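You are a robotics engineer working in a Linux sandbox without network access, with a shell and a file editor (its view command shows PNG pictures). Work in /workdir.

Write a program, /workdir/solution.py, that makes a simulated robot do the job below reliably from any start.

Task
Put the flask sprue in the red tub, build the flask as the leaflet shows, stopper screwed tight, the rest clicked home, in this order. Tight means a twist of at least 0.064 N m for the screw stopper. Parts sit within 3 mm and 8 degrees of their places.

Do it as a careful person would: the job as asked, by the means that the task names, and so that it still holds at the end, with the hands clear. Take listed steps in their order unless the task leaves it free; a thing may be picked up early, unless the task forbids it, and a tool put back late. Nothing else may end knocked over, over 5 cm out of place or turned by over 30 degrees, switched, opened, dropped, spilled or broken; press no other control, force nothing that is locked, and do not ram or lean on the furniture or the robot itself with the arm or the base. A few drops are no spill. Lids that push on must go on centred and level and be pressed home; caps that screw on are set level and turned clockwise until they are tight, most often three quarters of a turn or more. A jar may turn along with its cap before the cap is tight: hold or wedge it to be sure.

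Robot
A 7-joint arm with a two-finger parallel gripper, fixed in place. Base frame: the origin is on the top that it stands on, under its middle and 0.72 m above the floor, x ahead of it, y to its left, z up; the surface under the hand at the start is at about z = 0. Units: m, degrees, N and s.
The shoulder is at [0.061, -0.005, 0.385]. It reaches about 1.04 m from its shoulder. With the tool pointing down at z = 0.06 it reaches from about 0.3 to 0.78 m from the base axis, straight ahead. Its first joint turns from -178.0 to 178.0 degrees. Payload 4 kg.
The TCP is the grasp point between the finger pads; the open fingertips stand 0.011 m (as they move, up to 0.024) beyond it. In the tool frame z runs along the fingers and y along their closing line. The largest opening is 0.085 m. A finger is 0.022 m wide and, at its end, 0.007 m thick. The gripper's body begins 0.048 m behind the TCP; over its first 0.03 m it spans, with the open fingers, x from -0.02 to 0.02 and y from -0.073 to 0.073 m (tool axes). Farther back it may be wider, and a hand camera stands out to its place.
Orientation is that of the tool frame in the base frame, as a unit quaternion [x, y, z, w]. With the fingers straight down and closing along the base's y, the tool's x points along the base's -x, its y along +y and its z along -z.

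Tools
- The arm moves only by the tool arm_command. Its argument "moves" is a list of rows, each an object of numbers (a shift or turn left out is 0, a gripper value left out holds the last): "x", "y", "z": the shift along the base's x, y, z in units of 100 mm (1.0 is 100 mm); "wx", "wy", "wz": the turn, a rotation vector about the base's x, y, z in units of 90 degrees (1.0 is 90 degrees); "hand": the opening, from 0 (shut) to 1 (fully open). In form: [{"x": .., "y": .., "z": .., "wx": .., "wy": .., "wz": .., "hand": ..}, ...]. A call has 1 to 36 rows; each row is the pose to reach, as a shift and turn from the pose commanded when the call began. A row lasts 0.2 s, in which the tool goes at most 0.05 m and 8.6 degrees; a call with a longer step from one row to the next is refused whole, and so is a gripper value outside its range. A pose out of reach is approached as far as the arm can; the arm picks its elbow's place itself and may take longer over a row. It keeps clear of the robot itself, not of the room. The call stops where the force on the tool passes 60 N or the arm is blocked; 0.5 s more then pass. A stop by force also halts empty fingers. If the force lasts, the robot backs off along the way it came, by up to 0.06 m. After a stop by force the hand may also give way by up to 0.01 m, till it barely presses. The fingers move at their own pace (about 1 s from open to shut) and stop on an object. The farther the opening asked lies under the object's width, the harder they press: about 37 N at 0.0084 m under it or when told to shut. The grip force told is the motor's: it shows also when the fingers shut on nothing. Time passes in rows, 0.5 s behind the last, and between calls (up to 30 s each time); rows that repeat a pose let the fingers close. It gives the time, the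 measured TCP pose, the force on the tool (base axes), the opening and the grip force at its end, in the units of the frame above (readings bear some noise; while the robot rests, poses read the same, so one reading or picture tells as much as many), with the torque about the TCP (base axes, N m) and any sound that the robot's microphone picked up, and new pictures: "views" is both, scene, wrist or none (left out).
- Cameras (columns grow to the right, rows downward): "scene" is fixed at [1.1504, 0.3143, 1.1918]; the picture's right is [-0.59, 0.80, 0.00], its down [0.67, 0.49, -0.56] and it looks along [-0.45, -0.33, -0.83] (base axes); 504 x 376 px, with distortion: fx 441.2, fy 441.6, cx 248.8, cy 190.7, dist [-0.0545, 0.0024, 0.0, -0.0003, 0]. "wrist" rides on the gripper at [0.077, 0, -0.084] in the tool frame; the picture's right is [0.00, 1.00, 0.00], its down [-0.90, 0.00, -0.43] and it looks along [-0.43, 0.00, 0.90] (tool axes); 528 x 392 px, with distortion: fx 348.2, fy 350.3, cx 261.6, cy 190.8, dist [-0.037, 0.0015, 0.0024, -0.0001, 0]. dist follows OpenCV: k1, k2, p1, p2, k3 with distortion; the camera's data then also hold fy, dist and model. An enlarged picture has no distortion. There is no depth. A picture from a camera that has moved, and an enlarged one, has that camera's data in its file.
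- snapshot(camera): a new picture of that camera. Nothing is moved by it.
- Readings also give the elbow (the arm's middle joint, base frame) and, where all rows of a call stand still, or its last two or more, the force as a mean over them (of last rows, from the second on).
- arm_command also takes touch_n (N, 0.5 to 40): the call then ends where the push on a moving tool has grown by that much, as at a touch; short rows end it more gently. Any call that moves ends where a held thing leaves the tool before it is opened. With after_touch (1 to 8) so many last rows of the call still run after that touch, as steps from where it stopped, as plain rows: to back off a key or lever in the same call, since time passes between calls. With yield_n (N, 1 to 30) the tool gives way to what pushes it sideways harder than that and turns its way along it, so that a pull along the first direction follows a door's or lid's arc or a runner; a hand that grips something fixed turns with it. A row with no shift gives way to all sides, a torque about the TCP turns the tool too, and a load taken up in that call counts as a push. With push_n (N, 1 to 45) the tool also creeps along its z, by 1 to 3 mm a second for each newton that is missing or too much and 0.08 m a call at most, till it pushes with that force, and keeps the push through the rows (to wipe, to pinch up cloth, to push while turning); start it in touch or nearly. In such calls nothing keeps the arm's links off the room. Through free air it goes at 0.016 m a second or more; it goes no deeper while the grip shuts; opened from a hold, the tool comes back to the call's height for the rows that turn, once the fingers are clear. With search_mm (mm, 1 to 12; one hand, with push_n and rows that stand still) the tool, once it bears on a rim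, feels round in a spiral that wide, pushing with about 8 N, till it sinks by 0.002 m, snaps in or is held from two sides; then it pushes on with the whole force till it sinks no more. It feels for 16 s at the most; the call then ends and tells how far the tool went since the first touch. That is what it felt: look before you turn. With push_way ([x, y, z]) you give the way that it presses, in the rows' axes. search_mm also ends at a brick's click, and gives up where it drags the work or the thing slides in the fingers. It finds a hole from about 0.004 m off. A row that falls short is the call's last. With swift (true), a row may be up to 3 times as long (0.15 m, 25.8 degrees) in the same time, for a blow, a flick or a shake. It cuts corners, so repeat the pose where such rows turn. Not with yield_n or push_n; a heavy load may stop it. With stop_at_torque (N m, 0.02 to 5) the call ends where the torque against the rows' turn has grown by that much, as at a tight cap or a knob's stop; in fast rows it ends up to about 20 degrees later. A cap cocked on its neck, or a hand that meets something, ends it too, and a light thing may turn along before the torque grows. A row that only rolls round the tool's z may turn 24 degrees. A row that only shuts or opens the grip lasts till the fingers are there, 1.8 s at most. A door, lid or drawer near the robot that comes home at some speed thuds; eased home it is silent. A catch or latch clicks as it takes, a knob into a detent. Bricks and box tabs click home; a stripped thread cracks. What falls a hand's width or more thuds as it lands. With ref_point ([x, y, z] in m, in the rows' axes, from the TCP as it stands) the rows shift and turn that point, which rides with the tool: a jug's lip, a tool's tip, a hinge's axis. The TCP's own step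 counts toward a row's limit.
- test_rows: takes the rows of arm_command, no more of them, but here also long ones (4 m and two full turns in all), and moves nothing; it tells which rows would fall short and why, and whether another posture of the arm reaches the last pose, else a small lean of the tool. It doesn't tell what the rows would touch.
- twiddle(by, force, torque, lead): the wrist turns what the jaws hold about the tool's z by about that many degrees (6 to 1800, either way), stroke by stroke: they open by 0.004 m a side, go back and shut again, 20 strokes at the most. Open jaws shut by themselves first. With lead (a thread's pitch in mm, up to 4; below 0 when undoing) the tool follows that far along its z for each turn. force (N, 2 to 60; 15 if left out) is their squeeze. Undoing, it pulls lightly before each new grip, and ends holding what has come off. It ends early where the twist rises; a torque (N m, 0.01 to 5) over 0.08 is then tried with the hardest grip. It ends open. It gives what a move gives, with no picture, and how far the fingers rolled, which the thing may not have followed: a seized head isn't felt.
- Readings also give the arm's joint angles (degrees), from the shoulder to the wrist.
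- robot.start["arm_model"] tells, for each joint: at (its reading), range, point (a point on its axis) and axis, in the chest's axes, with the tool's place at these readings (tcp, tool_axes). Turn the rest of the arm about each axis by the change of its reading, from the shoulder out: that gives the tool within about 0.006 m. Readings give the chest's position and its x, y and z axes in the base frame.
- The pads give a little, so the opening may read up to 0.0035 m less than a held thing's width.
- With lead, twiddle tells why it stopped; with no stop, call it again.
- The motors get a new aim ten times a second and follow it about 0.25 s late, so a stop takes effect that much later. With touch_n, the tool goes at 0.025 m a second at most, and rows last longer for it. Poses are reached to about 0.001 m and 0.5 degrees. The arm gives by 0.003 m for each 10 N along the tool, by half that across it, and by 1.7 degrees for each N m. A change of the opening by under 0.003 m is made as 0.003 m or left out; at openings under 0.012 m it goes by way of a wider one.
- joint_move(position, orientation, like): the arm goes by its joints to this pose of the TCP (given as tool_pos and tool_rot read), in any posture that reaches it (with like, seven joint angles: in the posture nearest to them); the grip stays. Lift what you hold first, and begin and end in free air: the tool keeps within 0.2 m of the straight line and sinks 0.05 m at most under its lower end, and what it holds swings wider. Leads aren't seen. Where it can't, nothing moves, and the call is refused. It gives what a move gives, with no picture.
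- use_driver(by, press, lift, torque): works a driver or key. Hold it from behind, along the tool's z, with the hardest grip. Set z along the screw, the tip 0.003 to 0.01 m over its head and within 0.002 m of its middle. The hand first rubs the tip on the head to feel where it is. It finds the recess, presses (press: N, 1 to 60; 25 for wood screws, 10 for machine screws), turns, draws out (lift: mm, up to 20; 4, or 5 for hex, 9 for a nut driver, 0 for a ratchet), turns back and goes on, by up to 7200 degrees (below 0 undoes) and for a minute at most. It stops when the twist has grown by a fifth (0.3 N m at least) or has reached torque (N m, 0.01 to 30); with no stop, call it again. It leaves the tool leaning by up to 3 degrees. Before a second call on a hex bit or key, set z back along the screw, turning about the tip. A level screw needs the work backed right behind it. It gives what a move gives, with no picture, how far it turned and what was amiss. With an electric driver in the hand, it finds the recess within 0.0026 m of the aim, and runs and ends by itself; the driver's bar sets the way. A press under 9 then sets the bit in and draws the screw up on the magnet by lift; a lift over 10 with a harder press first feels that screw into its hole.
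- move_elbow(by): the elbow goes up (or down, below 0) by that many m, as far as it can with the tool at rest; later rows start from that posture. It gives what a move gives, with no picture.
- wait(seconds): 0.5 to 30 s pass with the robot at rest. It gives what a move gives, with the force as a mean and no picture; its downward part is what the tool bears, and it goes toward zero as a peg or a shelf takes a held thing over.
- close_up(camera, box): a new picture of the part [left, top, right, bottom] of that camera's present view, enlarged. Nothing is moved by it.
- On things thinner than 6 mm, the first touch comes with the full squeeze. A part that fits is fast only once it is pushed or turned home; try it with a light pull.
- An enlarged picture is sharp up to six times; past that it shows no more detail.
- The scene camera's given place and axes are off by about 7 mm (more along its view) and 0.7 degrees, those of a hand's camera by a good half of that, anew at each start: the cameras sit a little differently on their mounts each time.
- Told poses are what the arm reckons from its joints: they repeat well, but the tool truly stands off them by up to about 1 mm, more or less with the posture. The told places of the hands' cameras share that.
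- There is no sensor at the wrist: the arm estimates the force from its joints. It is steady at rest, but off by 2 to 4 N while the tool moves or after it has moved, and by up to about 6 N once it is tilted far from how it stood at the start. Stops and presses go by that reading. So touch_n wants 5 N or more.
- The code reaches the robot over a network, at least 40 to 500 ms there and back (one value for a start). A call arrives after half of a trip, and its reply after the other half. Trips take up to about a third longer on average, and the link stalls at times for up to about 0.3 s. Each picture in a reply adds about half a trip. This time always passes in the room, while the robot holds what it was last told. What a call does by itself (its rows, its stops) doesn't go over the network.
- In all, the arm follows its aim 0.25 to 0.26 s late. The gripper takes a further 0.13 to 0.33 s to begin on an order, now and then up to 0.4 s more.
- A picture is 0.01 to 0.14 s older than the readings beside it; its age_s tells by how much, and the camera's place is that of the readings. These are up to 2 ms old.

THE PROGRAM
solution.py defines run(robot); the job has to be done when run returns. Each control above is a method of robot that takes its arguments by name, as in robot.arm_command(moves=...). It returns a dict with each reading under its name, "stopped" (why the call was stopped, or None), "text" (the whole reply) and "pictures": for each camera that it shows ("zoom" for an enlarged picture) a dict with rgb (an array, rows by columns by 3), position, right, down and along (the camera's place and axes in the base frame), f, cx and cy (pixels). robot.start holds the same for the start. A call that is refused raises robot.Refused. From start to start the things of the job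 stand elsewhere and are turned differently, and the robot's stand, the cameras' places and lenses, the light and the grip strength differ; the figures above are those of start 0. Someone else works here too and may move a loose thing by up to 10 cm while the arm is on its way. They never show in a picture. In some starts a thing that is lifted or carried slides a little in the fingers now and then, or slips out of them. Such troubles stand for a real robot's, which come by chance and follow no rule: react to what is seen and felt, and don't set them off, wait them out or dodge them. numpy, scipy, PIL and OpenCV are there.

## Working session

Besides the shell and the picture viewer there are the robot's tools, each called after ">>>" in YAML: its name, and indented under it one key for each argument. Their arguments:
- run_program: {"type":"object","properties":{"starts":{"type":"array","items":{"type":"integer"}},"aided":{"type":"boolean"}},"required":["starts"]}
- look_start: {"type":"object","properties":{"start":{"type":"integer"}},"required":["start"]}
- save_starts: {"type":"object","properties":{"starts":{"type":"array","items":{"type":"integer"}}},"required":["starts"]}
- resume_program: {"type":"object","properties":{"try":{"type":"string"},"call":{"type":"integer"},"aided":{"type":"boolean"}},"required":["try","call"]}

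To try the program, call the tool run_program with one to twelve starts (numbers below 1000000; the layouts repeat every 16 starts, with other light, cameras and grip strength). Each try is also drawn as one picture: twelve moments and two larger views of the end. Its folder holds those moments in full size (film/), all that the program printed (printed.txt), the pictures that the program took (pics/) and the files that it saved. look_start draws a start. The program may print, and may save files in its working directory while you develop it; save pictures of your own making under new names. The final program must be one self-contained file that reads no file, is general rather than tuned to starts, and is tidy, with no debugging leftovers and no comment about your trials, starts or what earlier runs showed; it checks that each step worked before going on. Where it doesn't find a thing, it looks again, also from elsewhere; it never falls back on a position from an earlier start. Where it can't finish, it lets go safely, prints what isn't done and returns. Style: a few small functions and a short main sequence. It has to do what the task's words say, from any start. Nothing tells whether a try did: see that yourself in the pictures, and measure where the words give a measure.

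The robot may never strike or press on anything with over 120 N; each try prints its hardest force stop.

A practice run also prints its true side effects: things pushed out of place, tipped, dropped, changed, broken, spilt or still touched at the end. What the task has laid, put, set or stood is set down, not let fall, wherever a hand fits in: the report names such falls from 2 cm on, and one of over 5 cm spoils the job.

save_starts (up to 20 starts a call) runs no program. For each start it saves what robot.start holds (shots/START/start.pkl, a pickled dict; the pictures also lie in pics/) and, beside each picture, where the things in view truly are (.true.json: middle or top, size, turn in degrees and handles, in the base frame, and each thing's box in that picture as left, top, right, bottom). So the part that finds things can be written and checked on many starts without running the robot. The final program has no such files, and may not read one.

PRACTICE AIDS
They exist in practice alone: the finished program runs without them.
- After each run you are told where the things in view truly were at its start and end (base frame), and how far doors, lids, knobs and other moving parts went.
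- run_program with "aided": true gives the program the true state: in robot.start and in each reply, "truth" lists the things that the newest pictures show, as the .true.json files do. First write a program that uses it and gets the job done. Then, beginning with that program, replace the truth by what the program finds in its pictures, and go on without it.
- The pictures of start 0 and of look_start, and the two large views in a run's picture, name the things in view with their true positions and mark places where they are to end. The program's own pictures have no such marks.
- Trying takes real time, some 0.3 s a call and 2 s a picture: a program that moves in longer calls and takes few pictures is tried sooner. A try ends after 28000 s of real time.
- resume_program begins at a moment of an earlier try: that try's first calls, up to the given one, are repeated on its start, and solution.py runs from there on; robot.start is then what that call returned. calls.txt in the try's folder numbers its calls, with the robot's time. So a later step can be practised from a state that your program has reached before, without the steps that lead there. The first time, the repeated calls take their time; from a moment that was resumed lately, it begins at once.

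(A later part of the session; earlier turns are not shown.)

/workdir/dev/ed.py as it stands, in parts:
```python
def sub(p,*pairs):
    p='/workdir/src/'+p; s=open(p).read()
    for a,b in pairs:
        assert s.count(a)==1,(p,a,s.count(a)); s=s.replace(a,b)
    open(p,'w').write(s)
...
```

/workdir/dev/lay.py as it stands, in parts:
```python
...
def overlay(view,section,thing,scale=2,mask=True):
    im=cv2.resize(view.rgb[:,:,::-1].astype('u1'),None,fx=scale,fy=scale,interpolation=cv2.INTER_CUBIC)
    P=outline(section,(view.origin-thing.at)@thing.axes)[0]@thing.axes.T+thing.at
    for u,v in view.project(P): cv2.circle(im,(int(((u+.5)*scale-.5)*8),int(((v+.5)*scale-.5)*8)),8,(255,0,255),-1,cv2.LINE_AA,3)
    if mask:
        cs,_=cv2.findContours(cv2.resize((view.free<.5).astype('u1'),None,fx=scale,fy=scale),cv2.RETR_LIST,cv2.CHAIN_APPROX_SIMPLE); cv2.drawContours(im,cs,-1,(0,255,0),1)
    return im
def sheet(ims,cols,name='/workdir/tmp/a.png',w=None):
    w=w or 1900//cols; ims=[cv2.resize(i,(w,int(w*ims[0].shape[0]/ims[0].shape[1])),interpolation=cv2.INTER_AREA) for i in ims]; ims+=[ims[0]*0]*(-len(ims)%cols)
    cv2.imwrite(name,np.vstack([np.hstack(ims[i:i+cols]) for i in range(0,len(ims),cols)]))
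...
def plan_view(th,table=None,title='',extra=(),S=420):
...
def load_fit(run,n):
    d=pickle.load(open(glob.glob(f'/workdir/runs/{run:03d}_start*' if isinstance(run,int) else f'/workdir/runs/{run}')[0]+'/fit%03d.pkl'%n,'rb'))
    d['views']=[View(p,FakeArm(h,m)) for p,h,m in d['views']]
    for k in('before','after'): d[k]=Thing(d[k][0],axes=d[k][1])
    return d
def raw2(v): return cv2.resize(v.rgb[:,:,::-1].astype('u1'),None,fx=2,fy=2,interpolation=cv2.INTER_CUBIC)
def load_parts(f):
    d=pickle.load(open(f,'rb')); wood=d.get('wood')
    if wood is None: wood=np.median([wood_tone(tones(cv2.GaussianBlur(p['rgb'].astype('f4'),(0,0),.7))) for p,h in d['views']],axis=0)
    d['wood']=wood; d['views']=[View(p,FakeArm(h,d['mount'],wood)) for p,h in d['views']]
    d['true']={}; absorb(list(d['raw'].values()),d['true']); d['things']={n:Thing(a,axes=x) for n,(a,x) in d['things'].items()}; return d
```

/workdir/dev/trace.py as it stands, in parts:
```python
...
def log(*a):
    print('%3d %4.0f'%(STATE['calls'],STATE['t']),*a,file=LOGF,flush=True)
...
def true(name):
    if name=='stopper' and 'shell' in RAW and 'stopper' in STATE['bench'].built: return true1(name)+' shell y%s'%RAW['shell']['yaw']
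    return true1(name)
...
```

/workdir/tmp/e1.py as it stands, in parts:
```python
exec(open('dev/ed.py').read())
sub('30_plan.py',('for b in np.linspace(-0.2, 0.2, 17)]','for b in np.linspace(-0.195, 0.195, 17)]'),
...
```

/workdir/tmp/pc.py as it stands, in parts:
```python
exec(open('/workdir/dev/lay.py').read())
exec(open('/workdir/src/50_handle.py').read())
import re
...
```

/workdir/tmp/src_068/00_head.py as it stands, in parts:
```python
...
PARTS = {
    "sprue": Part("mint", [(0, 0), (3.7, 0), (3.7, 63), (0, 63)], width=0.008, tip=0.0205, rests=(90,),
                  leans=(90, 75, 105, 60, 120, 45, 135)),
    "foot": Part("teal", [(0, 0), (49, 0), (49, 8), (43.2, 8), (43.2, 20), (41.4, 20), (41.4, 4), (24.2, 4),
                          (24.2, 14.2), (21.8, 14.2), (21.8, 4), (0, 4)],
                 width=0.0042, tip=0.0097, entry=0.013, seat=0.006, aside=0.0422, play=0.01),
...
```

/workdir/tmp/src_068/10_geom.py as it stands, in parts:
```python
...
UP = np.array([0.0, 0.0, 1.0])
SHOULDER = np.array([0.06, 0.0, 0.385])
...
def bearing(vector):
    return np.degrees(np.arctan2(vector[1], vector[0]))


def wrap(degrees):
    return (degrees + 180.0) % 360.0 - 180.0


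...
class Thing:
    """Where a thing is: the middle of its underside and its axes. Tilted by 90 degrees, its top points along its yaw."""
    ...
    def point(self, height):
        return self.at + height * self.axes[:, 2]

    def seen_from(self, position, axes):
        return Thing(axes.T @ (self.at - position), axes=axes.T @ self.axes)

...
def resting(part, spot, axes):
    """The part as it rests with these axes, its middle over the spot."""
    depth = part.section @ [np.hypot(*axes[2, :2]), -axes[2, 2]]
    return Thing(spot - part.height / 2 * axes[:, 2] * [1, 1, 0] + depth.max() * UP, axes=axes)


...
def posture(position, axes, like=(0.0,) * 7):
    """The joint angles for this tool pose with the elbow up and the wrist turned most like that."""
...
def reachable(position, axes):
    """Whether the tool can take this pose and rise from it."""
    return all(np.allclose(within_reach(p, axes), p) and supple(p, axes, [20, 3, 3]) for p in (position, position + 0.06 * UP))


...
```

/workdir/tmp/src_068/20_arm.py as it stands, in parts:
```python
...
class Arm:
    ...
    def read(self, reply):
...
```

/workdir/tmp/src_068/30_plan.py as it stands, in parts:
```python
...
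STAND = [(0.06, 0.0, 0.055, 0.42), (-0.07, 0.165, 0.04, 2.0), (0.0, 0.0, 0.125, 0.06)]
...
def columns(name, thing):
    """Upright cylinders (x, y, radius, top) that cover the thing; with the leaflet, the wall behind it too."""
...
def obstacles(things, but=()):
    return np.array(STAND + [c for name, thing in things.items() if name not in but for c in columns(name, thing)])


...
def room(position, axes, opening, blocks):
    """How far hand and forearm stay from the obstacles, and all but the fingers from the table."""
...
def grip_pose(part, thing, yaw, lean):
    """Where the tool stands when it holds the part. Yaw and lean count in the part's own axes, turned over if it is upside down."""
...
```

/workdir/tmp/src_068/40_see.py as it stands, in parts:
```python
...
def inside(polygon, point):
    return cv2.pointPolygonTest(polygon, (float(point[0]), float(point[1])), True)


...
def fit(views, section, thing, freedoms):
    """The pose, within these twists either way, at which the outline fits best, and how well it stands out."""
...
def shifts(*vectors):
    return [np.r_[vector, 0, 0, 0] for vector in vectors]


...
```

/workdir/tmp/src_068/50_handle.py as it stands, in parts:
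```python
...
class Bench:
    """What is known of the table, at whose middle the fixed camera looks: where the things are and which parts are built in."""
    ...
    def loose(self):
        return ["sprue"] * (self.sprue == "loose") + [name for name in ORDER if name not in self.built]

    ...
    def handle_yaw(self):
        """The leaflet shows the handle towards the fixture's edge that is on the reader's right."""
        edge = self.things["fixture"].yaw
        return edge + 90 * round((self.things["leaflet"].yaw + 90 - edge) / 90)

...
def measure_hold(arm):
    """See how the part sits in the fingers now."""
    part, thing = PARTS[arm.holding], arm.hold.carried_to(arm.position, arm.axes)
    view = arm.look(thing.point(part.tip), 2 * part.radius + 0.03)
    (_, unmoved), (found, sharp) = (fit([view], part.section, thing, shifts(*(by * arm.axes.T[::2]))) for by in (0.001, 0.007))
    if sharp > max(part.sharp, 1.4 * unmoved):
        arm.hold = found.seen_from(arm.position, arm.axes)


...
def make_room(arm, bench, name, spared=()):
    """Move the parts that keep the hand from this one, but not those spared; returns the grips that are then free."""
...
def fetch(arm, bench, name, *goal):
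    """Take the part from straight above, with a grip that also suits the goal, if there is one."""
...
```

```bash
cd /workdir && cat > tmp/mh.py <<'E'
import glob,re,collections,numpy as np
for f in sorted(glob.glob('runs/06[2-9]*/log.txt')+glob.glob('runs/053*/log.txt')):
    L=open(f).read().split('\n')
    for i,l in enumerate(L):
        if 'measure_hold' in l and '->' in l:
            a,b=[re.search(r'fit#(\d+) (.*?) moved \((.*?)\) sharp (\S+)',L[i-k]) for k in (2,1)]
            if not a or not b: continue
            m=re.search(r'\((\S+) (\S+) (\S+)\).*TRUE\((\S+) (\S+) (\S+)\)',l)
            err=np.array([float(m[k])-float(m[k+3]) for k in (1,2,3)]).round(1) if m else None
            adopt=float(b[4])>max(.07 if a[2]=='shell' else .12,1.4*float(a[4]))
            if a[2]=='spring' or adopt or (err is not None and np.abs(err).max()>2.5): print(f[5:-8],b[1],a[2],a[4],b[4],'(%s)'%b[3],'ADOPT' if adopt else '','err',err)
E
python tmp/mh.py | sort -k3,3 -s
```

```text
066_start105 31 collar 0.23 0.37 (0.1 -0.2 -3.1) ADOPT err None
068_start116 27 collar 0.19 0.29 (-2.5 0.6 -4.0) ADOPT err [-1.5  1.1 -3.7]
053_start44 79 cup 0.03 0.20 (0.6 1.1 -7.4) ADOPT err [-0.7 -0.1  0.8]
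062_start75 75 cup 0.09 0.42 (0.2 -0.4 -8.1) ADOPT err [ 0.9 -0.9  0. ]
066_start108 79 cup 0.20 0.35 (0.4 0.6 -3.2) ADOPT err None
062_start74 18 cushion 0.26 0.26 (0.1 -0.0 0.3)  err [ 0.6 -0.7 -9.6]
067_start13 38 cushion 0.36 0.36 (-1.2 0.3 -0.9)  err [  0.9  -0.2 -10.1]
064_start94 10 foot 0.11 0.24 (2.0 0.5 1.4) ADOPT err [1.2 0.1 1.4]
066_start108 8 foot 0.12 0.24 (-1.2 -1.2 -3.9) ADOPT err None
068_start113 10 foot 0.03 0.23 (-0.3 0.1 -5.7) ADOPT err [-0.5  0.2 -1.3]
068_start118 46 gasket 0.16 0.23 (-2.6 0.7 -4.9) ADOPT err [-1.8  0.4 -4.2]
068_start120 40 shell 0.16 0.16 (0.0 0.0 -0.3)  err [-0.2  0.1  2.9]
053_start1013 67 spring 0.30 0.29 (1.3 -0.3 0.3)  err [-1.5  1.3  0.4]
053_start44 64 spring 0.27 0.28 (-1.1 -1.8 -2.7)  err [ 0.  -0.3 -0.5]
053_start48 64 spring 0.36 0.38 (-2.1 0.6 -0.8)  err [ 0.   0.2 -2.1]
053_start52 62 spring 0.28 0.29 (-1.6 0.4 -1.1)  err [ 0.3 -0.2 -0.3]
053_start53 65 spring 0.36 0.36 (-0.5 0.1 -1.0)  err [ 1.2 -0.3  0.8]
053_start56 64 spring 0.36 0.35 (-0.3 0.1 -0.2)  err [0.5 1.3 0.2]
053_start58 64 spring 0.32 0.30 (-3.8 1.0 -4.6)  err [-0.4  0.6 -0.8]
062_start68 61 spring 0.34 0.34 (0.0 -0.0 -1.0)  err [ 0.   0.  -0.2]
062_start69 65 spring 0.38 0.38 (0.2 -0.1 1.4)  err [ 0.6  0.1 -1.6]
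062_start70 68 spring 0.19 0.19 (-1.3 0.3 -0.7)  err [ 0.3 -0.3  0.9]
062_start73 64 spring 0.35 0.36 (-1.6 2.7 -2.6)  err [ 0.7 -0.3  0.1]
062_start74 65 spring 0.18 0.20 (-2.2 0.6 -3.0)  err [1.1 0.1 0.5]
062_start75 58 spring 0.37 0.36 (-1.2 2.1 -1.4)  err [ 1.2 -0.8 -1.3]
062_start76 63 spring 0.29 0.30 (-0.7 -1.3 -1.3)  err [ 0.7  1.1 -0.2]
064_start80 67 spring 0.32 0.33 (-1.9 0.5 -2.2)  err [ 0.3 -0.5  0.3]
064_start81 64 spring 0.33 0.34 (-1.2 0.3 -1.7)  err [ 0.6 -0.1  0.1]
064_start82 69 spring 0.31 0.31 (-0.9 -0.5 -1.1)  err [0.4 0.8 0.9]
064_start87 65 spring 0.29 0.30 (-1.4 0.4 -2.0)  err [-0.9  0.1  0.2]
064_start88 68 spring 0.31 0.32 (-1.5 0.4 -2.8)  err [ 1.1  1.2 -0.4]
066_start100 61 spring 0.34 0.35 (-0.4 0.1 -0.4)  err None
066_start101 63 spring 0.31 0.31 (-0.0 0.0 0.4)  err None
066_start103 66 spring 0.39 0.39 (-2.3 0.6 -2.4)  err None
066_start104 67 spring 0.33 0.33 (-1.0 0.3 -0.0)  err None
066_start105 64 spring 0.16 0.20 (-2.9 4.9 -7.8)  err None
066_start106 65 spring 0.35 0.37 (-1.5 0.4 -2.2)  err None
066_start107 62 spring 0.19 0.19 (-1.3 2.5 -3.9)  err None
066_start108 64 spring 0.29 0.31 (-0.9 -1.7 -2.0)  err None
066_start109 61 spring 0.17 0.17 (0.6 -0.1 1.3)  err None
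066_start110 64 spring 0.28 0.28 (-0.6 -0.3 0.2)  err None
066_start111 60 spring 0.31 0.30 (-3.2 0.9 -3.4)  err None
068_start112 66 spring 0.10 0.16 (6.8 -1.9 4.2) ADOPT err [ 6.2 -2.7  4.6]
068_start113 62 spring 0.30 0.30 (-2.6 0.7 -3.6)  err [-0.2  0.   0. ]
068_start115 59 spring 0.31 0.33 (-2.1 -1.2 -2.5)  err [ 0.6 -0.1  0.5]
068_start116 60 spring 0.06 0.16 (-4.5 1.1 -3.5) ADOPT err [-3.2  0.3 -3.6]
068_start117 63 spring 0.38 0.38 (-0.0 0.0 0.2)  err [ 0.8 -0.6  0.1]
068_start118 65 spring 0.20 0.20 (-1.3 0.4 -1.6)  err [ 0.3 -0.5  0.7]
068_start119 62 spring 0.30 0.30 (-2.0 0.6 -3.3)  err [-0.4  0.3  0.2]
068_start120 65 spring 0.29 0.30 (-0.0 0.0 -1.0)  err [-0.5  0.6  0.7]
068_start121 63 spring 0.34 0.35 (-1.4 2.5 -2.2)  err [ 0.4 -0.6 -0.5]
068_start122 61 spring 0.20 0.20 (-1.5 0.4 -1.1)  err [ 0.  -1.   0.4]
068_start123 61 spring 0.34 0.34 (-0.4 0.7 -0.5)  err [ 0.6 -0.2 -0.4]
```

```bash
cd /workdir && cat > tmp/v.py <<'E'
exec(open('/workdir/dev/lay.py').read())
ims=[]
for r,n in (('068_start112',66),('068_start116',60)):
    d=load_fit(r,n); v=d['views'][0]; s=PARTS[d['name']].section
    ims+=[raw2(v),overlay(v,s,d['before']),overlay(v,s,d['after'])]
sheet(ims,3,w=620)
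E
python tmp/v.py
```

```text
(no output)
```

View /workdir/tmp/a.png

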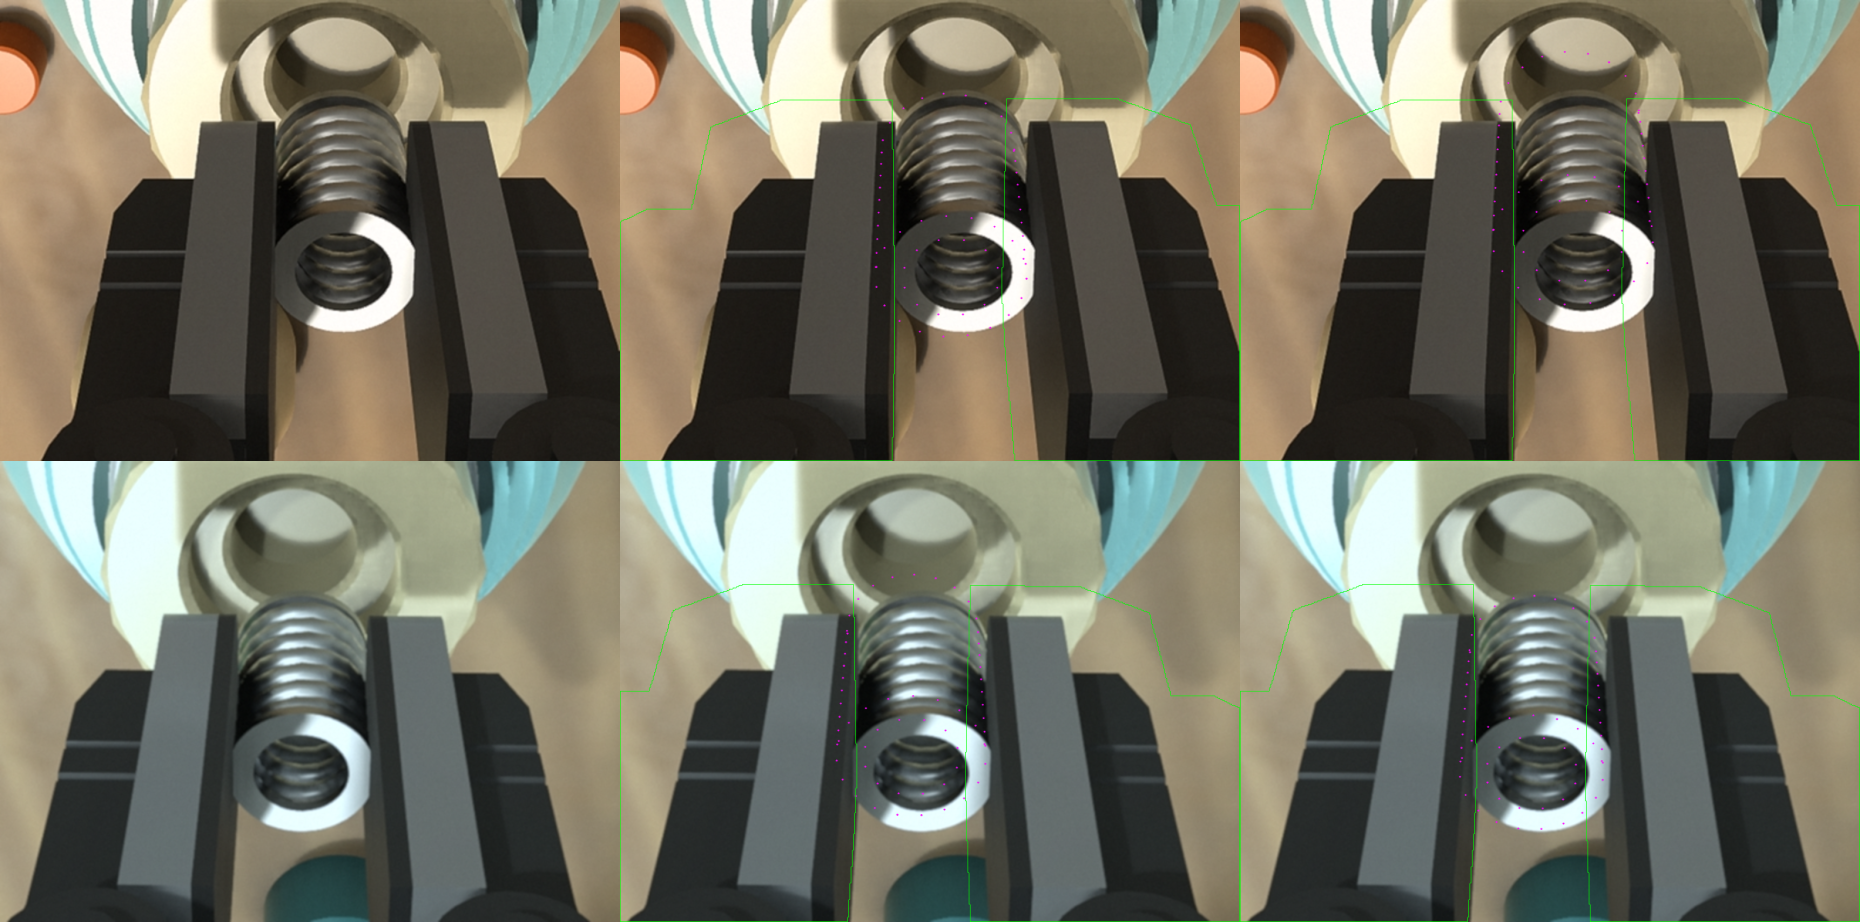

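```bash
cd /workdir && cat > tmp/mh2.py <<'E'
exec(open('/workdir/dev/lay.py').read())
import re
from multiprocessing import Pool
cv2.setNumThreads(1)
def one(a):
    f,k,l=a
    d=load_fit(f,k); v=d['views'][0]; part=PARTS[d['name']]; thing=d['before']
    hand=pickle.load(open(f'/workdir/runs/{f}/fit%03d.pkl'%k,'rb'))['views'][0][1]
    across=0.0012*hand[1].T[:2]
    (_,un),(found,sharp)=(fit([v],part.section,thing,shifts(by*UP,*across)) for by in (0.0005,0.007))
    m=re.search(r'TRUE\((\S+) (\S+) (\S+)\)',l)
    tz=float(m[3])-thing.at[2]*1e3 if m else np.nan
    adopt=sharp>max(part.sharp,1.4*un)
    return f,d['name'],un,sharp,(found.at[2]-thing.at[2])*1e3,tz,adopt
if __name__=='__main__':
    A=[]
    for f in sorted(glob.glob('runs/06[2-9]*/log.txt')):
        L=open(f).read().split('\n')
        for i,l in enumerate(L):
            if 'measure_hold' in l and '->' in l and (b:=re.search(r'fit#(\d+)',L[i-1])): A.append((f[5:-8],int(b[1]),l))
    R=Pool(2).map(one,A); print(len(R))
    for r in sorted(R,key=lambda r:r[1]):
        if r[6] or abs(r[5])>2.4 or r[2]<.13: print('%s %s un %.2f sh %.2f dz %.1f true %.1f %s'%r)
E
time python tmp/mh2.py
```

```text
441
062_start75 cup un 0.08 sh 0.42 dz -7.6 true -8.1 True
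066_start108 cup un 0.18 sh 0.35 dz -3.4 true nan True
062_start74 cushion un 0.35 sh 0.35 dz -0.1 true 9.6 False
067_start13 cushion un 0.36 sh 0.36 dz -0.2 true 10.1 False
068_start113 foot un 0.11 sh 0.27 dz -4.5 true -4.4 True
068_start120 shell un 0.21 sh 0.21 dz -0.9 true -2.9 False
real	1m1.810s
user	1m51.022s
sys	0m7.512s
```

```bash
cd /workdir && cat > tmp/st.py <<'E'
# load STATE n (default last) of a run into bench
exec(open('/workdir/dev/lay.py').read())
exec(open('/workdir/src/50_handle.py').read())
def state(run,n=-1):
    l=[l for l in open(f'/workdir/runs/{run}/log.txt') if ' STATE ' in l][n]
    d=eval(l[l.index('{'):]); b=Bench.__new__(Bench); b.built=d['built']; b.table=np.float32(d['table']); b.things={n:Thing(a,axes=np.array(x)) for n,(a,x) in d['things'].items()}; vars(b).update(d['extra']); return b
E
cat > tmp/v.py <<'E'
exec(open('/workdir/tmp/st.py').read())
b=state('068_start114'); th=b.things; part=PARTS['shell']
print({n:(t.at*1e3).round().tolist() for n,t in th.items()})
for lean in (80,85,90,75,65,55,45,100,110):
  for sg in (1,-1):
    yaw=bearing(-th['shell'].axes[2])+180*(sg<0); pose=grip_pose(part,th['shell'],yaw,sg*lean)
    print(sg*lean,(pose[0]*1e3).round(),reachable(*pose),posture(*pose).round(),{n:round(room(*pose,part.opening,np.array(columns(n,t)))*1e3) for n,t in th.items() if n!='shell' and room(*pose,part.opening,np.array(columns(n,t)))<.01})
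cv2.imwrite('tmp/a.png',plan_view(th,b.table,S=600))
E
python tmp/v.py
```

```text
{'fixture': [500.0, 259.0, 0.0], 'tub': [82.0, 329.0, 0.0], 'leaflet': [566.0, 109.0, 0.0], 'foot': [501.0, 258.0, 5.0], 'cushion': [500.0, 258.0, 9.0], 'liner': [500.0, 257.0, 22.0], 'collar': [501.0, 257.0, 177.0], 'strainer': [500.0, 257.0, 161.0], 'cup': [369.0, 358.0, 0.0], 'button': [478.0, 473.0, 0.0], 'inner cup': [465.0, 381.0, 0.0], 'spring': [414.0, 193.0, 0.0], 'shell': [253.0, 268.0, 48.0], 'stopper': [232.0, 360.0, 0.0], 'gasket': [206.0, 432.0, 0.0]}
80 [374. 106.  54.] True [ 10.  47.   0. 125. -36.  15. -28.] {'leaflet': -30}
-80 [374. 106.  54.] True [ 10.  47.   0. 125. -36.  15. 152.] {'leaflet': -4}
85 [373. 108.  55.] True [ 15.  46.   0. 127. -29.  10. -39.] {'leaflet': -25}
-85 [373. 108.  55.] True [ 15.  46.   0. 127. -29.  10. 141.] {'leaflet': -2}
90 [372. 109.  56.] True [ 19.  46.   0. 129.   0.   5. -72.] {'leaflet': -20}
-90 [372. 109.  56.] True [ 19.  46.   0. 129.   0.   5. 108.] {'leaflet': 0}
75 [375. 105.  56.] True [  6.  48.   0. 122. -38.  21. -23.] {'leaflet': -37}
-75 [375. 105.  56.] True [  6.  48.   0. 122. -38.  21. 157.] {'leaflet': -12}
65 [377. 103.  58.] True [ -0.  52.   0. 116. -38.  34. -17.] {'leaflet': -38}
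-65 [377. 103.  58.] True [ -0.  52.   0. 116. -38.  34. 163.] {'leaflet': -24}
55 [378. 101.  57.] True [ -6.  57.   0. 110. -37.  45. -14.] {'leaflet': -39}
-55 [378. 101.  57.] True [ -6.  57.   0. 110. -37.  45. 166.] {'leaflet': -39}
45 [379. 100.  56.] True [-10.  63.   0. 102. -36.  57. -13.] {'leaflet': -61}
-45 [379. 100.  56.] False [-10.  63.   0. 102. -36.  57. 167.] {'leaflet': -61}
100 [370. 112.  58.] True [  29.   46.    0.  131.   83.   10. -165.] {'leaflet': -2}
-100 [370. 112.  58.] True [ 29.  46.   0. 131.  83.  10.  15.] {'leaflet': 1}
110 [367. 115.  59.] False [  39.   49.    0.  131.   87.   20. -180.] {'leaflet': 3}
-110 [367. 115.  59.] True [ 39.  49.   0. 131.  87.  20.   0.] {'leaflet': 3}
```

View /workdir/runs/068_start114/film.png

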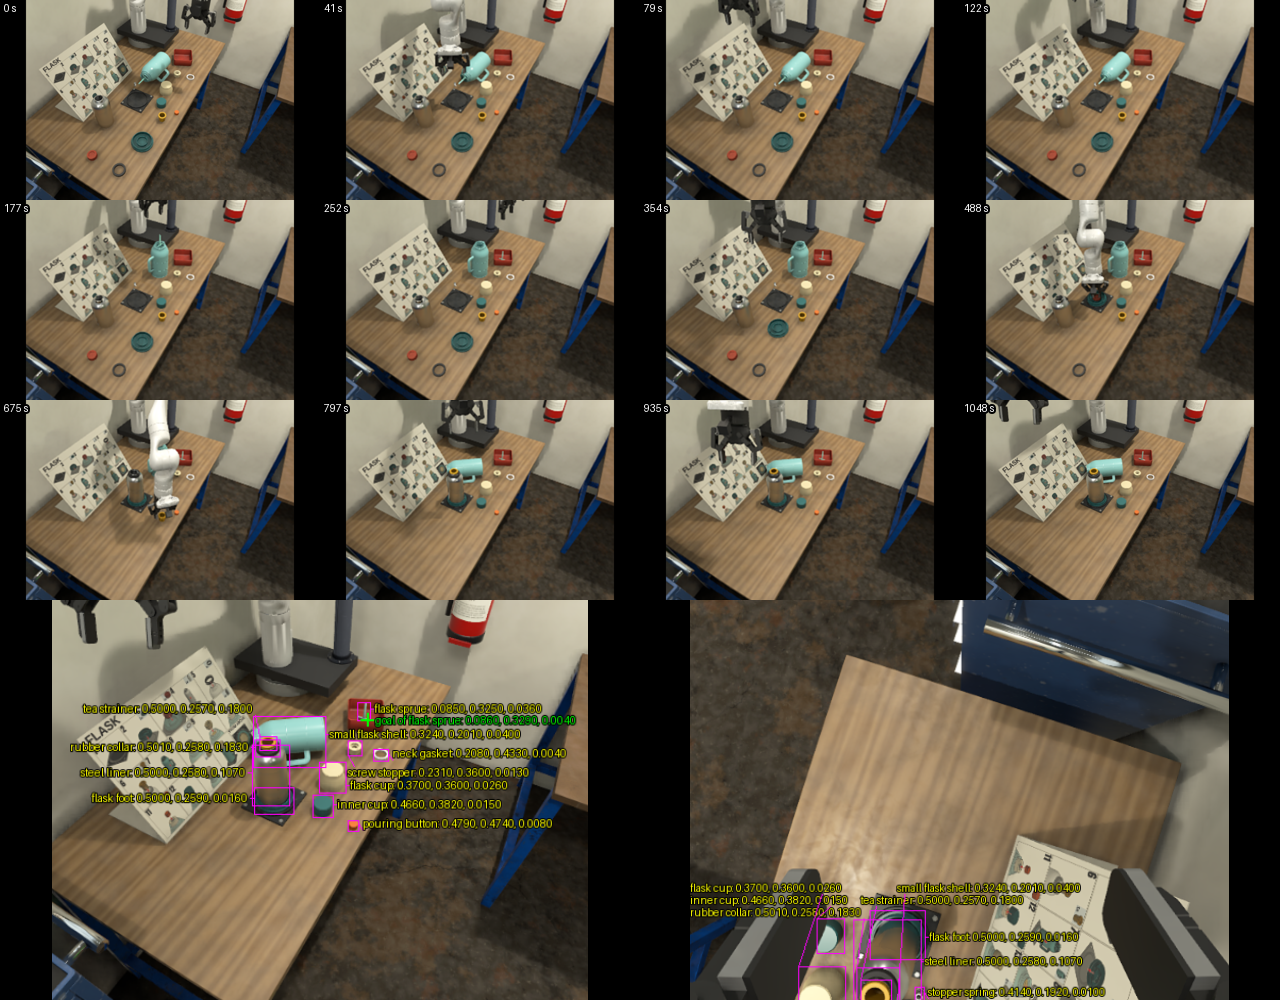

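```bash
cd /workdir && cat > tmp/e.py <<'E'
exec(open('dev/ed.py').read())
sub('50_handle.py',('''    """See how the part sits in the fingers now."""''','''    """See whether the part has slid down in the fingers."""'''),
("""    (_, unmoved), (found, sharp) = (fit([view], part.section, thing, shifts(*(by * arm.axes.T[::2]))) for by in (0.001, 0.007))
    if sharp > max(part.sharp, 1.4 * unmoved):
        arm.hold = found.seen_from(arm.position, arm.axes)
""","""    (_, unmoved), (found, sharp) = (fit([view], part.section, thing, shifts(by * UP, *(0.0012 * arm.axes.T[:2]))) for by in (0.0005, 0.007))
    if sharp > max(part.sharp, 1.4 * unmoved):
        arm.hold.at += arm.axes[2] * min(found.at[2] - thing.at[2], 0.0)
"""))
E
python tmp/e.py; cat dev/plansim.py; cat > tmp/drops.py <<'E'
import glob,re
for f in sorted(glob.glob('runs/053*/log.txt')+glob.glob('runs/046*/log.txt')+glob.glob('runs/06[68]*/log.txt')):
    L=open(f).read().split('\n'); last=''; out=[]
    for l in L:
        if m:=re.search(r' pick_up (\D+?) -?\d| (pry_sprue)',l): last=m[1] or 'sprue'
        if 'TROUBLE' in l and ('left the tool' in l or 'not held' in l or 'look_for' in l or 'not on the flask' in l): out.append(last+':'+('left' if 'left the' in l else 'nheld' if 'not held' in l else 'look' if 'look_for' in l else 'nflask'))
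    p=open(f.replace('log.txt','printed.txt')).read().strip()[:60]
    print(f[5:-8],out[:5],p)
E
python tmp/drops.py
```

```text
exec(open('/workdir/dev/lay.py').read())
exec(open('/workdir/src/50_handle.py').read())
import time
FIX[9]=(.351,-.505)
LOG=[]
def pick_up(arm,bench,name,yaw,lean):
    part=PARTS[name]; pose=grip_pose(part,bench.things[name],yaw,lean); r=room(*pose,part.opening,obstacles(bench.things,but=[name]))
    arm.hold=bench.things.pop(name).seen_from(*pose); arm.holding=name; LOG.append(f"{name}[{lean:.0f},{r*1e3:.0f}]")
def put_down(arm,bench,place):
    bench.things[arm.holding]=place; LOG[-1]+='>>(%.2f,%.2f)'%tuple(place.at[:2]); arm.holding=None
class A: pass
def measure_shell(*a): pass
def simulate(th,tag):
    b=Bench.__new__(Bench); b.things=th; b.built=[]; th.pop('sprue',None); arm=A(); LOG.clear(); t=time.time()
    b.table=find_table([View(start(tag%16)['pictures']['scene'])]); first=dict(th)
    try:
        if th['shell'].lying: stage(arm,b,'shell')
        for name in PARTS:
            if name=='liner': LOG.append('|'); clear_fixture(arm,b); LOG.append('|')
            if name not in th: b.built.append(name); continue
            part=PARTS[name]; goal=Thing(th['fixture'].at+part.seat*UP,b.handle_yaw())
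            fetch(arm,b,name,*([goal] if name=='shell' else []))
            if name!='shell':
                e,goal=best_turn(part,arm.hold,goal.at,obstacles(th,but=b.built+['fixture']))
                if e<0.005: LOG.append('!!tight%.0f'%(e*1e3))
            th[name]=goal; b.built.append(name)
    except Trouble as e: LOG.append('TROUBLE '+str(e))
    print(tag,round(time.time()-t),' '.join(l for l in LOG if '>>' in l or '[' not in l or int(l.split(',')[1][:-1])<8))
    return first
def full(k,S={}):
    if not S: S.update({k%16:th for k,_,tb,th in surveys()})
    th=layout(k); th.update(S.get(k,{}))
    if 'leaflet' not in th: th['leaflet']=Thing([.55,0.08,0],90) if k==2 else Thing([.55,-.3,0],90)
    th['fixture']=Thing(th['fixture'].at,45 if k in(9,11,12) else 0); return th
if __name__=='__main__':
    for k in range(16): simulate(full(k),k)
046_start33 [] Not finished: the tub is not where it was. Not built in: foo
046_start35 ['foot:nheld'] 
046_start36 ['sprue:left', 'sprue:nheld'] Not finished: the None is not held. Not built in: foot, cush
046_start38 [] Not finished: the tub is not where it was. Not built in: foo
046_start39 [] 
046_start40 [] Not finished: the tub is not where it was. Not built in: foo
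046_start41 [] Not finished: the arm was stopped on its way: the force on t
046_start43 [] 
046_start44 [] 
046_start45 [] Not finished: the arm was stopped on its way: out of reach. 
046_start46 [] 
046_start47 [] 
053_start1011 [] Not finished: the arm was stopped on its way: out of reach. 
053_start1013 ['collar:left', 'cup:left'] Not finished: the hand cannot get at the cup. Not built in: 
053_start1017 [] 
053_start41 [] 
053_start44 [] 
053_start48 [] 
053_start50 [] 
053_start52 [] 
053_start53 ['cup:nflask'] The cup is down on its seat, but no click was heard.
053_start54 [] 
053_start56 [] 
053_start58 [] 
066_start100 [] 
066_start101 [] 
066_start102 ['foot:left', 'foot:nflask', 'foot:nflask', 'foot:nflask', 'foot:nflask'] Not finished: the foot is not on the flask. Not built in: fo
066_start103 ['stopper:nheld'] 
066_start104 [] 
066_start105 ['liner:left'] 
066_start106 ['shell:left', 'cushion:left'] 
066_start107 [] 
066_start108 [':look'] 
066_start109 [] 
066_start110 ['liner:nheld'] 
066_start111 [] 
068_start112 ['spring:nflask'] Not finished: the hand cannot get at the spring. Not built i
068_start113 [] 
068_start114 ['foot:left', 'shell:left'] Not finished: the hand cannot get at the shell. Not built in
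068_start115 [] 
068_start116 ['spring:nflask', 'spring:look'] Not finished: the hand cannot get at the spring. Not built i
068_start117 [] 
068_start118 [] 
068_start119 [] 
068_start120 [] 
068_start121 [] 
068_start122 [] 
068_start123 [':look'] 
```

```bash
cd /workdir && cat > tmp/mc.py <<'E'
# Monte Carlo: a part falls on the way; can the planner get it back?
exec(open('/workdir/tmp/st.py').read())
from multiprocessing import Pool
import collections,copy
cv2.setNumThreads(1)
LOG=[]
def pick_up(arm,bench,name,yaw,lean):
    part=PARTS[name]; pose=grip_pose(part,bench.things[name],yaw,lean); r=room(*pose,part.opening,obstacles(bench.things,but=[name]))
    arm.hold=bench.things.pop(name).seen_from(*pose); arm.holding=name; LOG.append(f"{name}[{lean:.0f},{r*1e3:.0f}]")
def put_down(arm,bench,place):
    bench.things[arm.holding]=place; arm.holding=None
class A: pass
def measure_shell(*a): pass
RUNS=['068_start%d'%k for k in range(112,124)]+['066_start%d'%k for k in range(108,112)]
def states(run):
    out={}
    for i,l in enumerate([l for l in open(f'/workdir/runs/{run}/log.txt') if ' STATE ' in l]):
        out.setdefault(l[l.index('STATE')+6:l.index('{')].strip(),i)
    return out
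def case(name,seed):
    rng=np.random.default_rng(seed); run=RUNS[seed%16]; S=states(run); part=PARTS[name]
    key='' if name=='sprue' else name
    if key not in S or name=='sprue' and 'foot' not in S: return None
    b=state(run,S['foot' if name=='sprue' else key]); th=b.things
    if name=='sprue': b.sprue='loose'; a,z=th['shell'].at,th['tub'].at
    elif name not in th: return None
    else: a,z=th.pop(name).at,th['fixture'].at
    for _ in range(200):
        spot=(a+(z-a)*np.clip(rng.uniform(-.3,1.1),0,1)+rng.normal(0,.05,3))*[1,1,0]
        tilt=90 if part.height>.06 else rng.choice(part.rests)
        t=resting(part,spot,Thing(spot,rng.uniform(0,360),tilt,61).axes)
        own=np.array(columns(name,t)); ob=obstacles(th)
        if name=='shell': own=own[:16]
        if (np.linalg.norm(own[:,None,:2]-ob[:,:2],axis=2)-own[:,2:3]-ob[:,2]).min()>-.003 and inside(b.table,spot)>.01 and not (spot[0]<.11 and -.12<spot[1]<.2): break
    else: return None
    th[name]=t; return b,run
def one(a):
    name,seed=a; c=case(name,seed)
    if not c: return None
    b,run=c; t=b.things[name]; LOG.clear()
    try:
        if name=='sprue': pick_up(A(),b,name,*make_room(A(),b,name)[0][1:])
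        else: fetch(A(),b,name,*([Thing(b.things['fixture'].at+.014*UP,b.handle_yaw())] if name=='shell' else []))
        return name,seed,'ok',len(LOG)
    except Trouble as e: return name,seed,str(e),len(LOG)
if __name__=='__main__':
    N=int(sys.argv[1]); names=sys.argv[2:] or list(PARTS)
    R=[r for r in Pool(2).imap(one,[(n,s) for n in names for s in range(N)]) if r]
    for n in names:
        r=[x for x in R if x[0]==n]; bad=[x for x in r if x[2]!='ok']
        print(n,len(r),'bad',len(bad),dict(collections.Counter(x[2] for x in bad)),[x[1] for x in bad][:14],'mean picks %.1f'%np.mean([x[3] for x in r]))
E
time timeout 570 python tmp/mc.py 48 shell liner sprue cup stopper
```

```text
shell 48 bad 15 {'the hand cannot get at the shell': 15} [0, 2, 6, 7, 8, 10, 13, 15, 16, 18, 19, 26, 29, 32] mean picks 1.4
liner 48 bad 28 {'the hand cannot get at the liner': 28} [1, 6, 8, 9, 10, 11, 12, 14, 15, 16, 17, 18, 21, 23] mean picks 0.8
sprue 48 bad 25 {'the hand cannot get at the sprue': 16, 'there is no free place for the shell': 9} [0, 2, 3, 4, 6, 7, 8, 9, 12, 13, 14, 18, 20, 25] mean picks 0.8
cup 39 bad 7 {'the hand cannot get at the cup': 7} [8, 9, 22, 23, 24, 38, 40] mean picks 1.6
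stopper 45 bad 6 {'the hand cannot get at the stopper': 6} [14, 27, 32, 41, 43, 45] mean picks 1.8
real	0m13.508s
user	0m25.433s
sys	0m0.641s
```

```bash
cd /workdir && time timeout 570 python tmp/mc.py 96; cat > tmp/why.py <<'E'
exec(open('/workdir/tmp/mc.py').read().split("if __name__")[0])
def why(a):
    r=one(a)
    if not r or r[2]=='ok': return None
    name,seed=a; b,run=case(name,seed); th=b.things; t=th[name]; part=PARTS[name]
    fixed={n:x for n,x in th.items() if n not in b.loose()}
    sizes=range(0,66,10) if t.upright else part.leans
    best=None
    for lean in {s*k for s in sizes for k in (1,-1)}:
        for yaw in ([bearing(-t.axes[2])+180*(lean<0)] if t.lying else part.yaws):
            pose=grip_pose(part,t,yaw,lean)
            if not reachable(*pose): continue
            rs={n:room(*pose,part.opening,np.array(columns(n,x))) for n,x in fixed.items()}; rs['stand']=room(*pose,part.opening,np.array(STAND))
            n=min(rs,key=rs.get) if min(rs.values())<rs['stand'] else 'stand'
            if best is None or rs[n]>best[0]: best=(rs[n],n,lean)
    g=t.point(part.tip)
    return '%s %d %s r=%.2f %s %s'%(name,seed,'U' if t.upright else 'L%.0f'%wrap(t.yaw-bearing(g-SHOULDER)) if t.lying else 'F',np.hypot(*(g-SHOULDER)[:2]),'%.0f %s %d'%(best[0]*1e3,best[1],best[2]) if best else 'UNREACHABLE',r[2][-22:]+str(r[3]))
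if __name__=='__main__':
    for r in Pool(2).imap(why,[(n,s) for n in sys.argv[2:] for s in range(int(sys.argv[1]))]):
        if r: print(r)
E
python tmp/why.py 48 shell liner sprue cup stopper
```

```text
sprue 96 bad 48 {'the hand cannot get at the sprue': 29, 'there is no free place for the shell': 19} [0, 2, 3, 4, 6, 7, 8, 9, 12, 13, 14, 18, 20, 25] mean picks 0.8
foot 96 bad 0 {} [] mean picks 1.2
cushion 96 bad 16 {'the hand cannot get at the cushion': 15, 'the hand cannot get at the inner cup': 1} [5, 22, 32, 40, 41, 43, 45, 48, 49, 54, 66, 72, 73, 85] mean picks 1.6
liner 96 bad 61 {'the hand cannot get at the liner': 61} [1, 6, 8, 9, 10, 11, 12, 14, 15, 16, 17, 18, 21, 23] mean picks 0.7
collar 96 bad 0 {} [] mean picks 1.5
strainer 96 bad 14 {'the hand cannot get at the strainer': 14} [4, 6, 11, 12, 29, 32, 44, 62, 71, 73, 74, 88, 90, 91] mean picks 1.9
shell 96 bad 28 {'the hand cannot get at the shell': 28} [0, 2, 6, 7, 8, 10, 13, 15, 16, 18, 19, 26, 29, 32] mean picks 1.4
gasket 90 bad 1 {'the hand cannot get at the gasket': 1} [10] mean picks 1.1
stopper 90 bad 14 {'the hand cannot get at the stopper': 14} [14, 27, 32, 41, 43, 45, 52, 57, 71, 72, 75, 88, 91, 92] mean picks 1.8
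spring 90 bad 17 {'the hand cannot get at the spring': 17} [9, 10, 14, 28, 39, 41, 44, 46, 54, 70, 72, 73, 76, 88] mean picks 1.5
button 78 bad 9 {'the hand cannot get at the button': 9} [6, 10, 19, 35, 37, 61, 67, 69, 74] mean picks 1.9
inner cup 78 bad 3 {'the hand cannot get at the inner cup': 3} [41, 43, 73] mean picks 2.0
cup 78 bad 9 {'the hand cannot get at the cup': 9} [8, 9, 22, 23, 24, 38, 40, 74, 92] mean picks 1.8
shell 0 L-173 r=0.29 -7 tub -90 annot get at the shell0
shell 2 L157 r=0.21 UNREACHABLE annot get at the shell0
shell 6 L-9 r=0.51 -2 leaflet 90 annot get at the shell0
shell 7 L19 r=0.49 1 liner -90 annot get at the shell0
shell 8 L-180 r=0.25 UNREACHABLE annot get at the shell0
shell 10 L-134 r=0.27 UNREACHABLE annot get at the shell0
shell 13 L-64 r=0.45 -2 leaflet -90 annot get at the shell0
shell 15 L8 r=0.48 -33 liner 85 annot get at the shell0
shell 16 L-69 r=0.45 -8 leaflet -90 annot get at the shell0
shell 18 L-171 r=0.25 UNREACHABLE annot get at the shell0
shell 19 L-159 r=0.25 UNREACHABLE annot get at the shell0
shell 26 L-3 r=0.48 -5 leaflet 90 annot get at the shell0
shell 29 L-159 r=0.29 -6 tub -90 annot get at the shell0
shell 32 L-74 r=0.44 -2 leaflet 90 annot get at the shell0
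shell 38 L38 r=0.46 -3 liner -90 annot get at the shell0
liner 1 L-22 r=0.83 UNREACHABLE annot get at the liner0
liner 6 L-45 r=0.75 UNREACHABLE annot get at the liner0
liner 8 L-21 r=0.79 UNREACHABLE annot get at the liner0
liner 9 L58 r=0.79 UNREACHABLE annot get at the liner0
liner 10 L-13 r=0.93 UNREACHABLE annot get at the liner0
liner 11 L90 r=0.76 UNREACHABLE annot get at the liner0
liner 12 L10 r=0.82 UNREACHABLE annot get at the liner0
liner 14 L76 r=0.78 UNREACHABLE annot get at the liner0
liner 15 L-37 r=0.77 UNREACHABLE annot get at the liner0
liner 16 L-93 r=0.76 UNREACHABLE annot get at the liner0
liner 17 L-15 r=0.78 UNREACHABLE annot get at the liner0
liner 18 L-35 r=0.75 UNREACHABLE annot get at the liner0
liner 21 L41 r=0.19 UNREACHABLE annot get at the liner0
liner 23 L-37 r=0.89 UNREACHABLE annot get at the liner0
liner 26 L67 r=0.72 UNREACHABLE annot get at the liner0
liner 28 L-68 r=0.76 UNREACHABLE annot get at the liner0
liner 29 L65 r=0.94 UNREACHABLE annot get at the liner0
liner 30 L-94 r=0.91 UNREACHABLE annot get at the liner0
liner 32 L-98 r=0.76 UNREACHABLE annot get at the liner0
liner 36 L-96 r=0.77 UNREACHABLE annot get at the liner0
liner 37 L78 r=0.15 UNREACHABLE annot get at the liner0
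liner 39 L45 r=0.83 UNREACHABLE annot get at the liner0
liner 40 L32 r=0.80 UNREACHABLE annot get at the liner0
liner 41 L-94 r=0.77 UNREACHABLE annot get at the liner0
liner 44 L0 r=0.83 UNREACHABLE annot get at the liner0
liner 45 L16 r=1.01 UNREACHABLE annot get at the liner0
liner 46 L-109 r=0.88 UNREACHABLE annot get at the liner0
liner 47 L-26 r=0.78 UNREACHABLE annot get at the liner0
sprue 0 L-30 r=0.27 -11 tub -90 annot get at the sprue0
sprue 2 L2 r=0.28 -2 tub 90 annot get at the sprue0
sprue 3 L-30 r=0.27 -9 tub 60 annot get at the sprue0
sprue 4 L-132 r=0.33 35 stand 90 ee place for the shell1
sprue 6 L-76 r=0.48 -7 leaflet -120 annot get at the sprue0
sprue 7 L150 r=0.33 -1 tub -120 annot get at the sprue0
sprue 8 L-7 r=0.29 -4 tub 60 annot get at the sprue0
sprue 9 L-9 r=0.37 -2 tub 90 annot get at the sprue0
sprue 12 L-104 r=0.31 24 tub 60 ee place for the shell0
sprue 13 L110 r=0.15 -16 stand -135 annot get at the sprue0
sprue 14 L-179 r=0.23 -12 tub -105 annot get at the sprue0
sprue 18 L-90 r=0.23 -32 stand 60 annot get at the sprue0
sprue 20 L163 r=0.42 35 stand 90 ee place for the shell0
sprue 25 L153 r=0.48 34 stand 75 ee place for the shell0
sprue 26 L-28 r=0.14 1 tub 60 annot get at the sprue0
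sprue 27 L-163 r=0.48 -0 leaflet -45 annot get at the sprue0
sprue 28 L-129 r=0.32 19 tub -75 ee place for the shell0
sprue 29 L-75 r=0.31 -5 tub 60 annot get at the sprue0
sprue 36 L88 r=0.35 34 stand 75 ee place for the shell0
sprue 39 L-95 r=0.23 25 tub -120 annot get at the sprue1
sprue 40 L89 r=0.26 34 stand 75 ee place for the shell0
sprue 43 L-72 r=0.34 19 tub 105 ee place for the shell0
sprue 44 L-144 r=0.34 21 tub -120 ee place for the shell0
sprue 45 L71 r=0.40 -8 leaflet -135 annot get at the sprue0
sprue 47 L46 r=0.36 -4 tub -60 annot get at the sprue0
cup 8 L169 r=0.19 UNREACHABLE  cannot get at the cup0
cup 9 L148 r=0.22 UNREACHABLE  cannot get at the cup0
cup 22 L156 r=0.27 UNREACHABLE  cannot get at the cup0
cup 23 L152 r=0.23 UNREACHABLE  cannot get at the cup0
cup 24 L-143 r=0.26 UNREACHABLE  cannot get at the cup0
cup 38 L-168 r=0.33 UNREACHABLE  cannot get at the cup0
cup 40 L-9 r=0.38 -11 shell 90  cannot get at the cup0
stopper 14 L-124 r=0.67 -16 shell -90 not get at the stopper0
stopper 27 F r=0.66 -2 leaflet 35 not get at the stopper0
stopper 32 L-6 r=0.60 -1 fixture 90 not get at the stopper0
stopper 41 F r=0.66 -8 leaflet 35 not get at the stopper0
stopper 43 L-16 r=0.70 -1 leaflet 90 not get at the stopper0
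stopper 45 L-98 r=0.64 -1 fixture -90 not get at the stopper0
real	1m22.459s
user	2m40.783s
sys	0m2.146s
```

```bash
cd /workdir && grep -h -o '{"name": "leaflet"[^}]*}' -r shots/[0-9]/pics/*.true.json shots/1[0-5]/pics/*.true.json 2>/dev/null | head -5; python - <<'E'
import json,glob
seen=0
for f in sorted(glob.glob('/workdir/shots/*/pics/*.true.json')):
    j=json.load(open(f))
    for t in (j if isinstance(j,list) else j['things']):
        if t['name'] in('leaflet','red tub') and seen<5: print(f[15:],t); seen+=1
E
cat > tmp/v.py <<'E'
exec(open('/workdir/tmp/st.py').read())
for k in range(112,124):
    d=load_parts(f'/workdir/runs/068_start{k}/parts1.pkl'); b=state(f'068_start{k}',0); t=d['raw'].get('leaflet'); L=b.things['leaflet']; T=b.things['tub']; tt=d['raw'].get('tub')
    print(k,((np.array(t['centre'])-L.at)@L.axes*1e3).round(),round(wrap(t['yaw']-90-L.yaw),1),t['size'],'| tub',((np.array(tt.get('centre',tt.get('top')))-T.at)*1e3).round(),round((tt['yaw']-T.yaw+45)%90-45),tt.get('size'))
E
python tmp/v.py
```

```text
{"name": "leaflet", "centre": [0.634, -0.417, 0.133], "size": [0.42, 0.193, 0.265], "yaw": 178.0, "tilt": 0, "foot_top_z": [0.0, 0.265], "box": [79, 76, 227, 239]}
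{"name": "leaflet", "centre": [0.634, -0.417, 0.133], "size": [0.42, 0.193, 0.265], "yaw": 178.0, "tilt": 0, "foot_top_z": [0.0, 0.265], "box": [-8, -5, 145, 371]}
{"name": "leaflet", "centre": [0.453, 0.011, 0.133], "size": [0.42, 0.193, 0.265], "yaw": -178.0, "tilt": 0, "foot_top_z": [0.0, 0.265], "box": [299, 70, 450, 230]}
{"name": "leaflet", "centre": [0.453, 0.011, 0.133], "size": [0.42, 0.193, 0.265], "yaw": -178.0, "tilt": 0, "foot_top_z": [0.0, 0.265], "box": [-9, -12, 131, 321]}
{"name": "leaflet", "centre": [0.389, 0.15, 0.133], "size": [0.42, 0.193, 0.265], "yaw": 3.0, "tilt": 0, "foot_top_z": [0.0, 0.265], "box": [279, 50, 436, 209]}
0/pics/000_scene.true.json {'name': 'red tub', 'top': [0.209, -0.212, 0.004], 'size': [0.102, 0.102], 'yaw': -75.0}
0/pics/000_scene.true.json {'name': 'leaflet', 'centre': [0.634, -0.417, 0.133], 'size': [0.42, 0.193, 0.265], 'yaw': 178.0, 'tilt': 0, 'foot_top_z': [0.0, 0.265], 'box': [79, 76, 227, 239]}
0/pics/000_wrist.true.json {'name': 'red tub', 'top': [0.209, -0.212, 0.004], 'size': [0.102, 0.102], 'yaw': -75.0}
0/pics/000_wrist.true.json {'name': 'leaflet', 'centre': [0.634, -0.417, 0.133], 'size': [0.42, 0.193, 0.265], 'yaw': 178.0, 'tilt': 0, 'foot_top_z': [0.0, 0.265], 'box': [-8, -5, 145, 371]}
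1/pics/000_scene.true.json {'name': 'red tub', 'top': [0.229, -0.268, 0.004], 'size': [0.102, 0.102], 'yaw': -154.0}
112 [-96.  -1. 133.] 1.0 [0.42, 0.193, 0.265] | tub [-1. -1.  4.] 0 [0.102, 0.102]
113 [-97.  -2. 133.] 0.0 [0.42, 0.193, 0.265] | tub [3. 1. 4.] 1 [0.102, 0.102]
114 [-96.  -2. 133.] 0.0 [0.42, 0.193, 0.265] | tub [2. 2. 4.] 0 [0.102, 0.102]
115 [-98.   1. 133.] -1.0 [0.42, 0.193, 0.265] | tub [1. 0. 4.] -2 [0.102, 0.102]
116 [-98.  -1. 133.] 0.0 [0.42, 0.193, 0.265] | tub [0. 1. 4.] 3 [0.102, 0.102]
117 [-95.  -0. 133.] -0.0 [0.42, 0.193, 0.265] | tub [-1. -3.  4.] 2 [0.102, 0.102]
118 [-99.   1. 133.] -1.0 [0.42, 0.193, 0.265] | tub [2. 1. 4.] 1 [0.102, 0.102]
119 [-97.   1. 133.] 1.0 [0.42, 0.193, 0.265] | tub [ 0. -1. 23.] 0 [0.11, 0.11, 0.045]
120 [-99.  -1. 133.] 1.0 [0.42, 0.193, 0.265] | tub [2. 1. 4.] 0 [0.102, 0.102]
121 [-98.  -1. 133.] 1.0 [0.42, 0.193, 0.265] | tub [ 1. -1. 23.] 1 [0.11, 0.11, 0.045]
122 [-98.   2. 133.] -1.0 [0.42, 0.193, 0.265] | tub [ 2. -0.  4.] -2 [0.102, 0.102]
123 [-98.   3. 133.] -1.0 [0.42, 0.193, 0.265] | tub [-2. -1. 23.] -1 [0.11, 0.11, 0.045]
```

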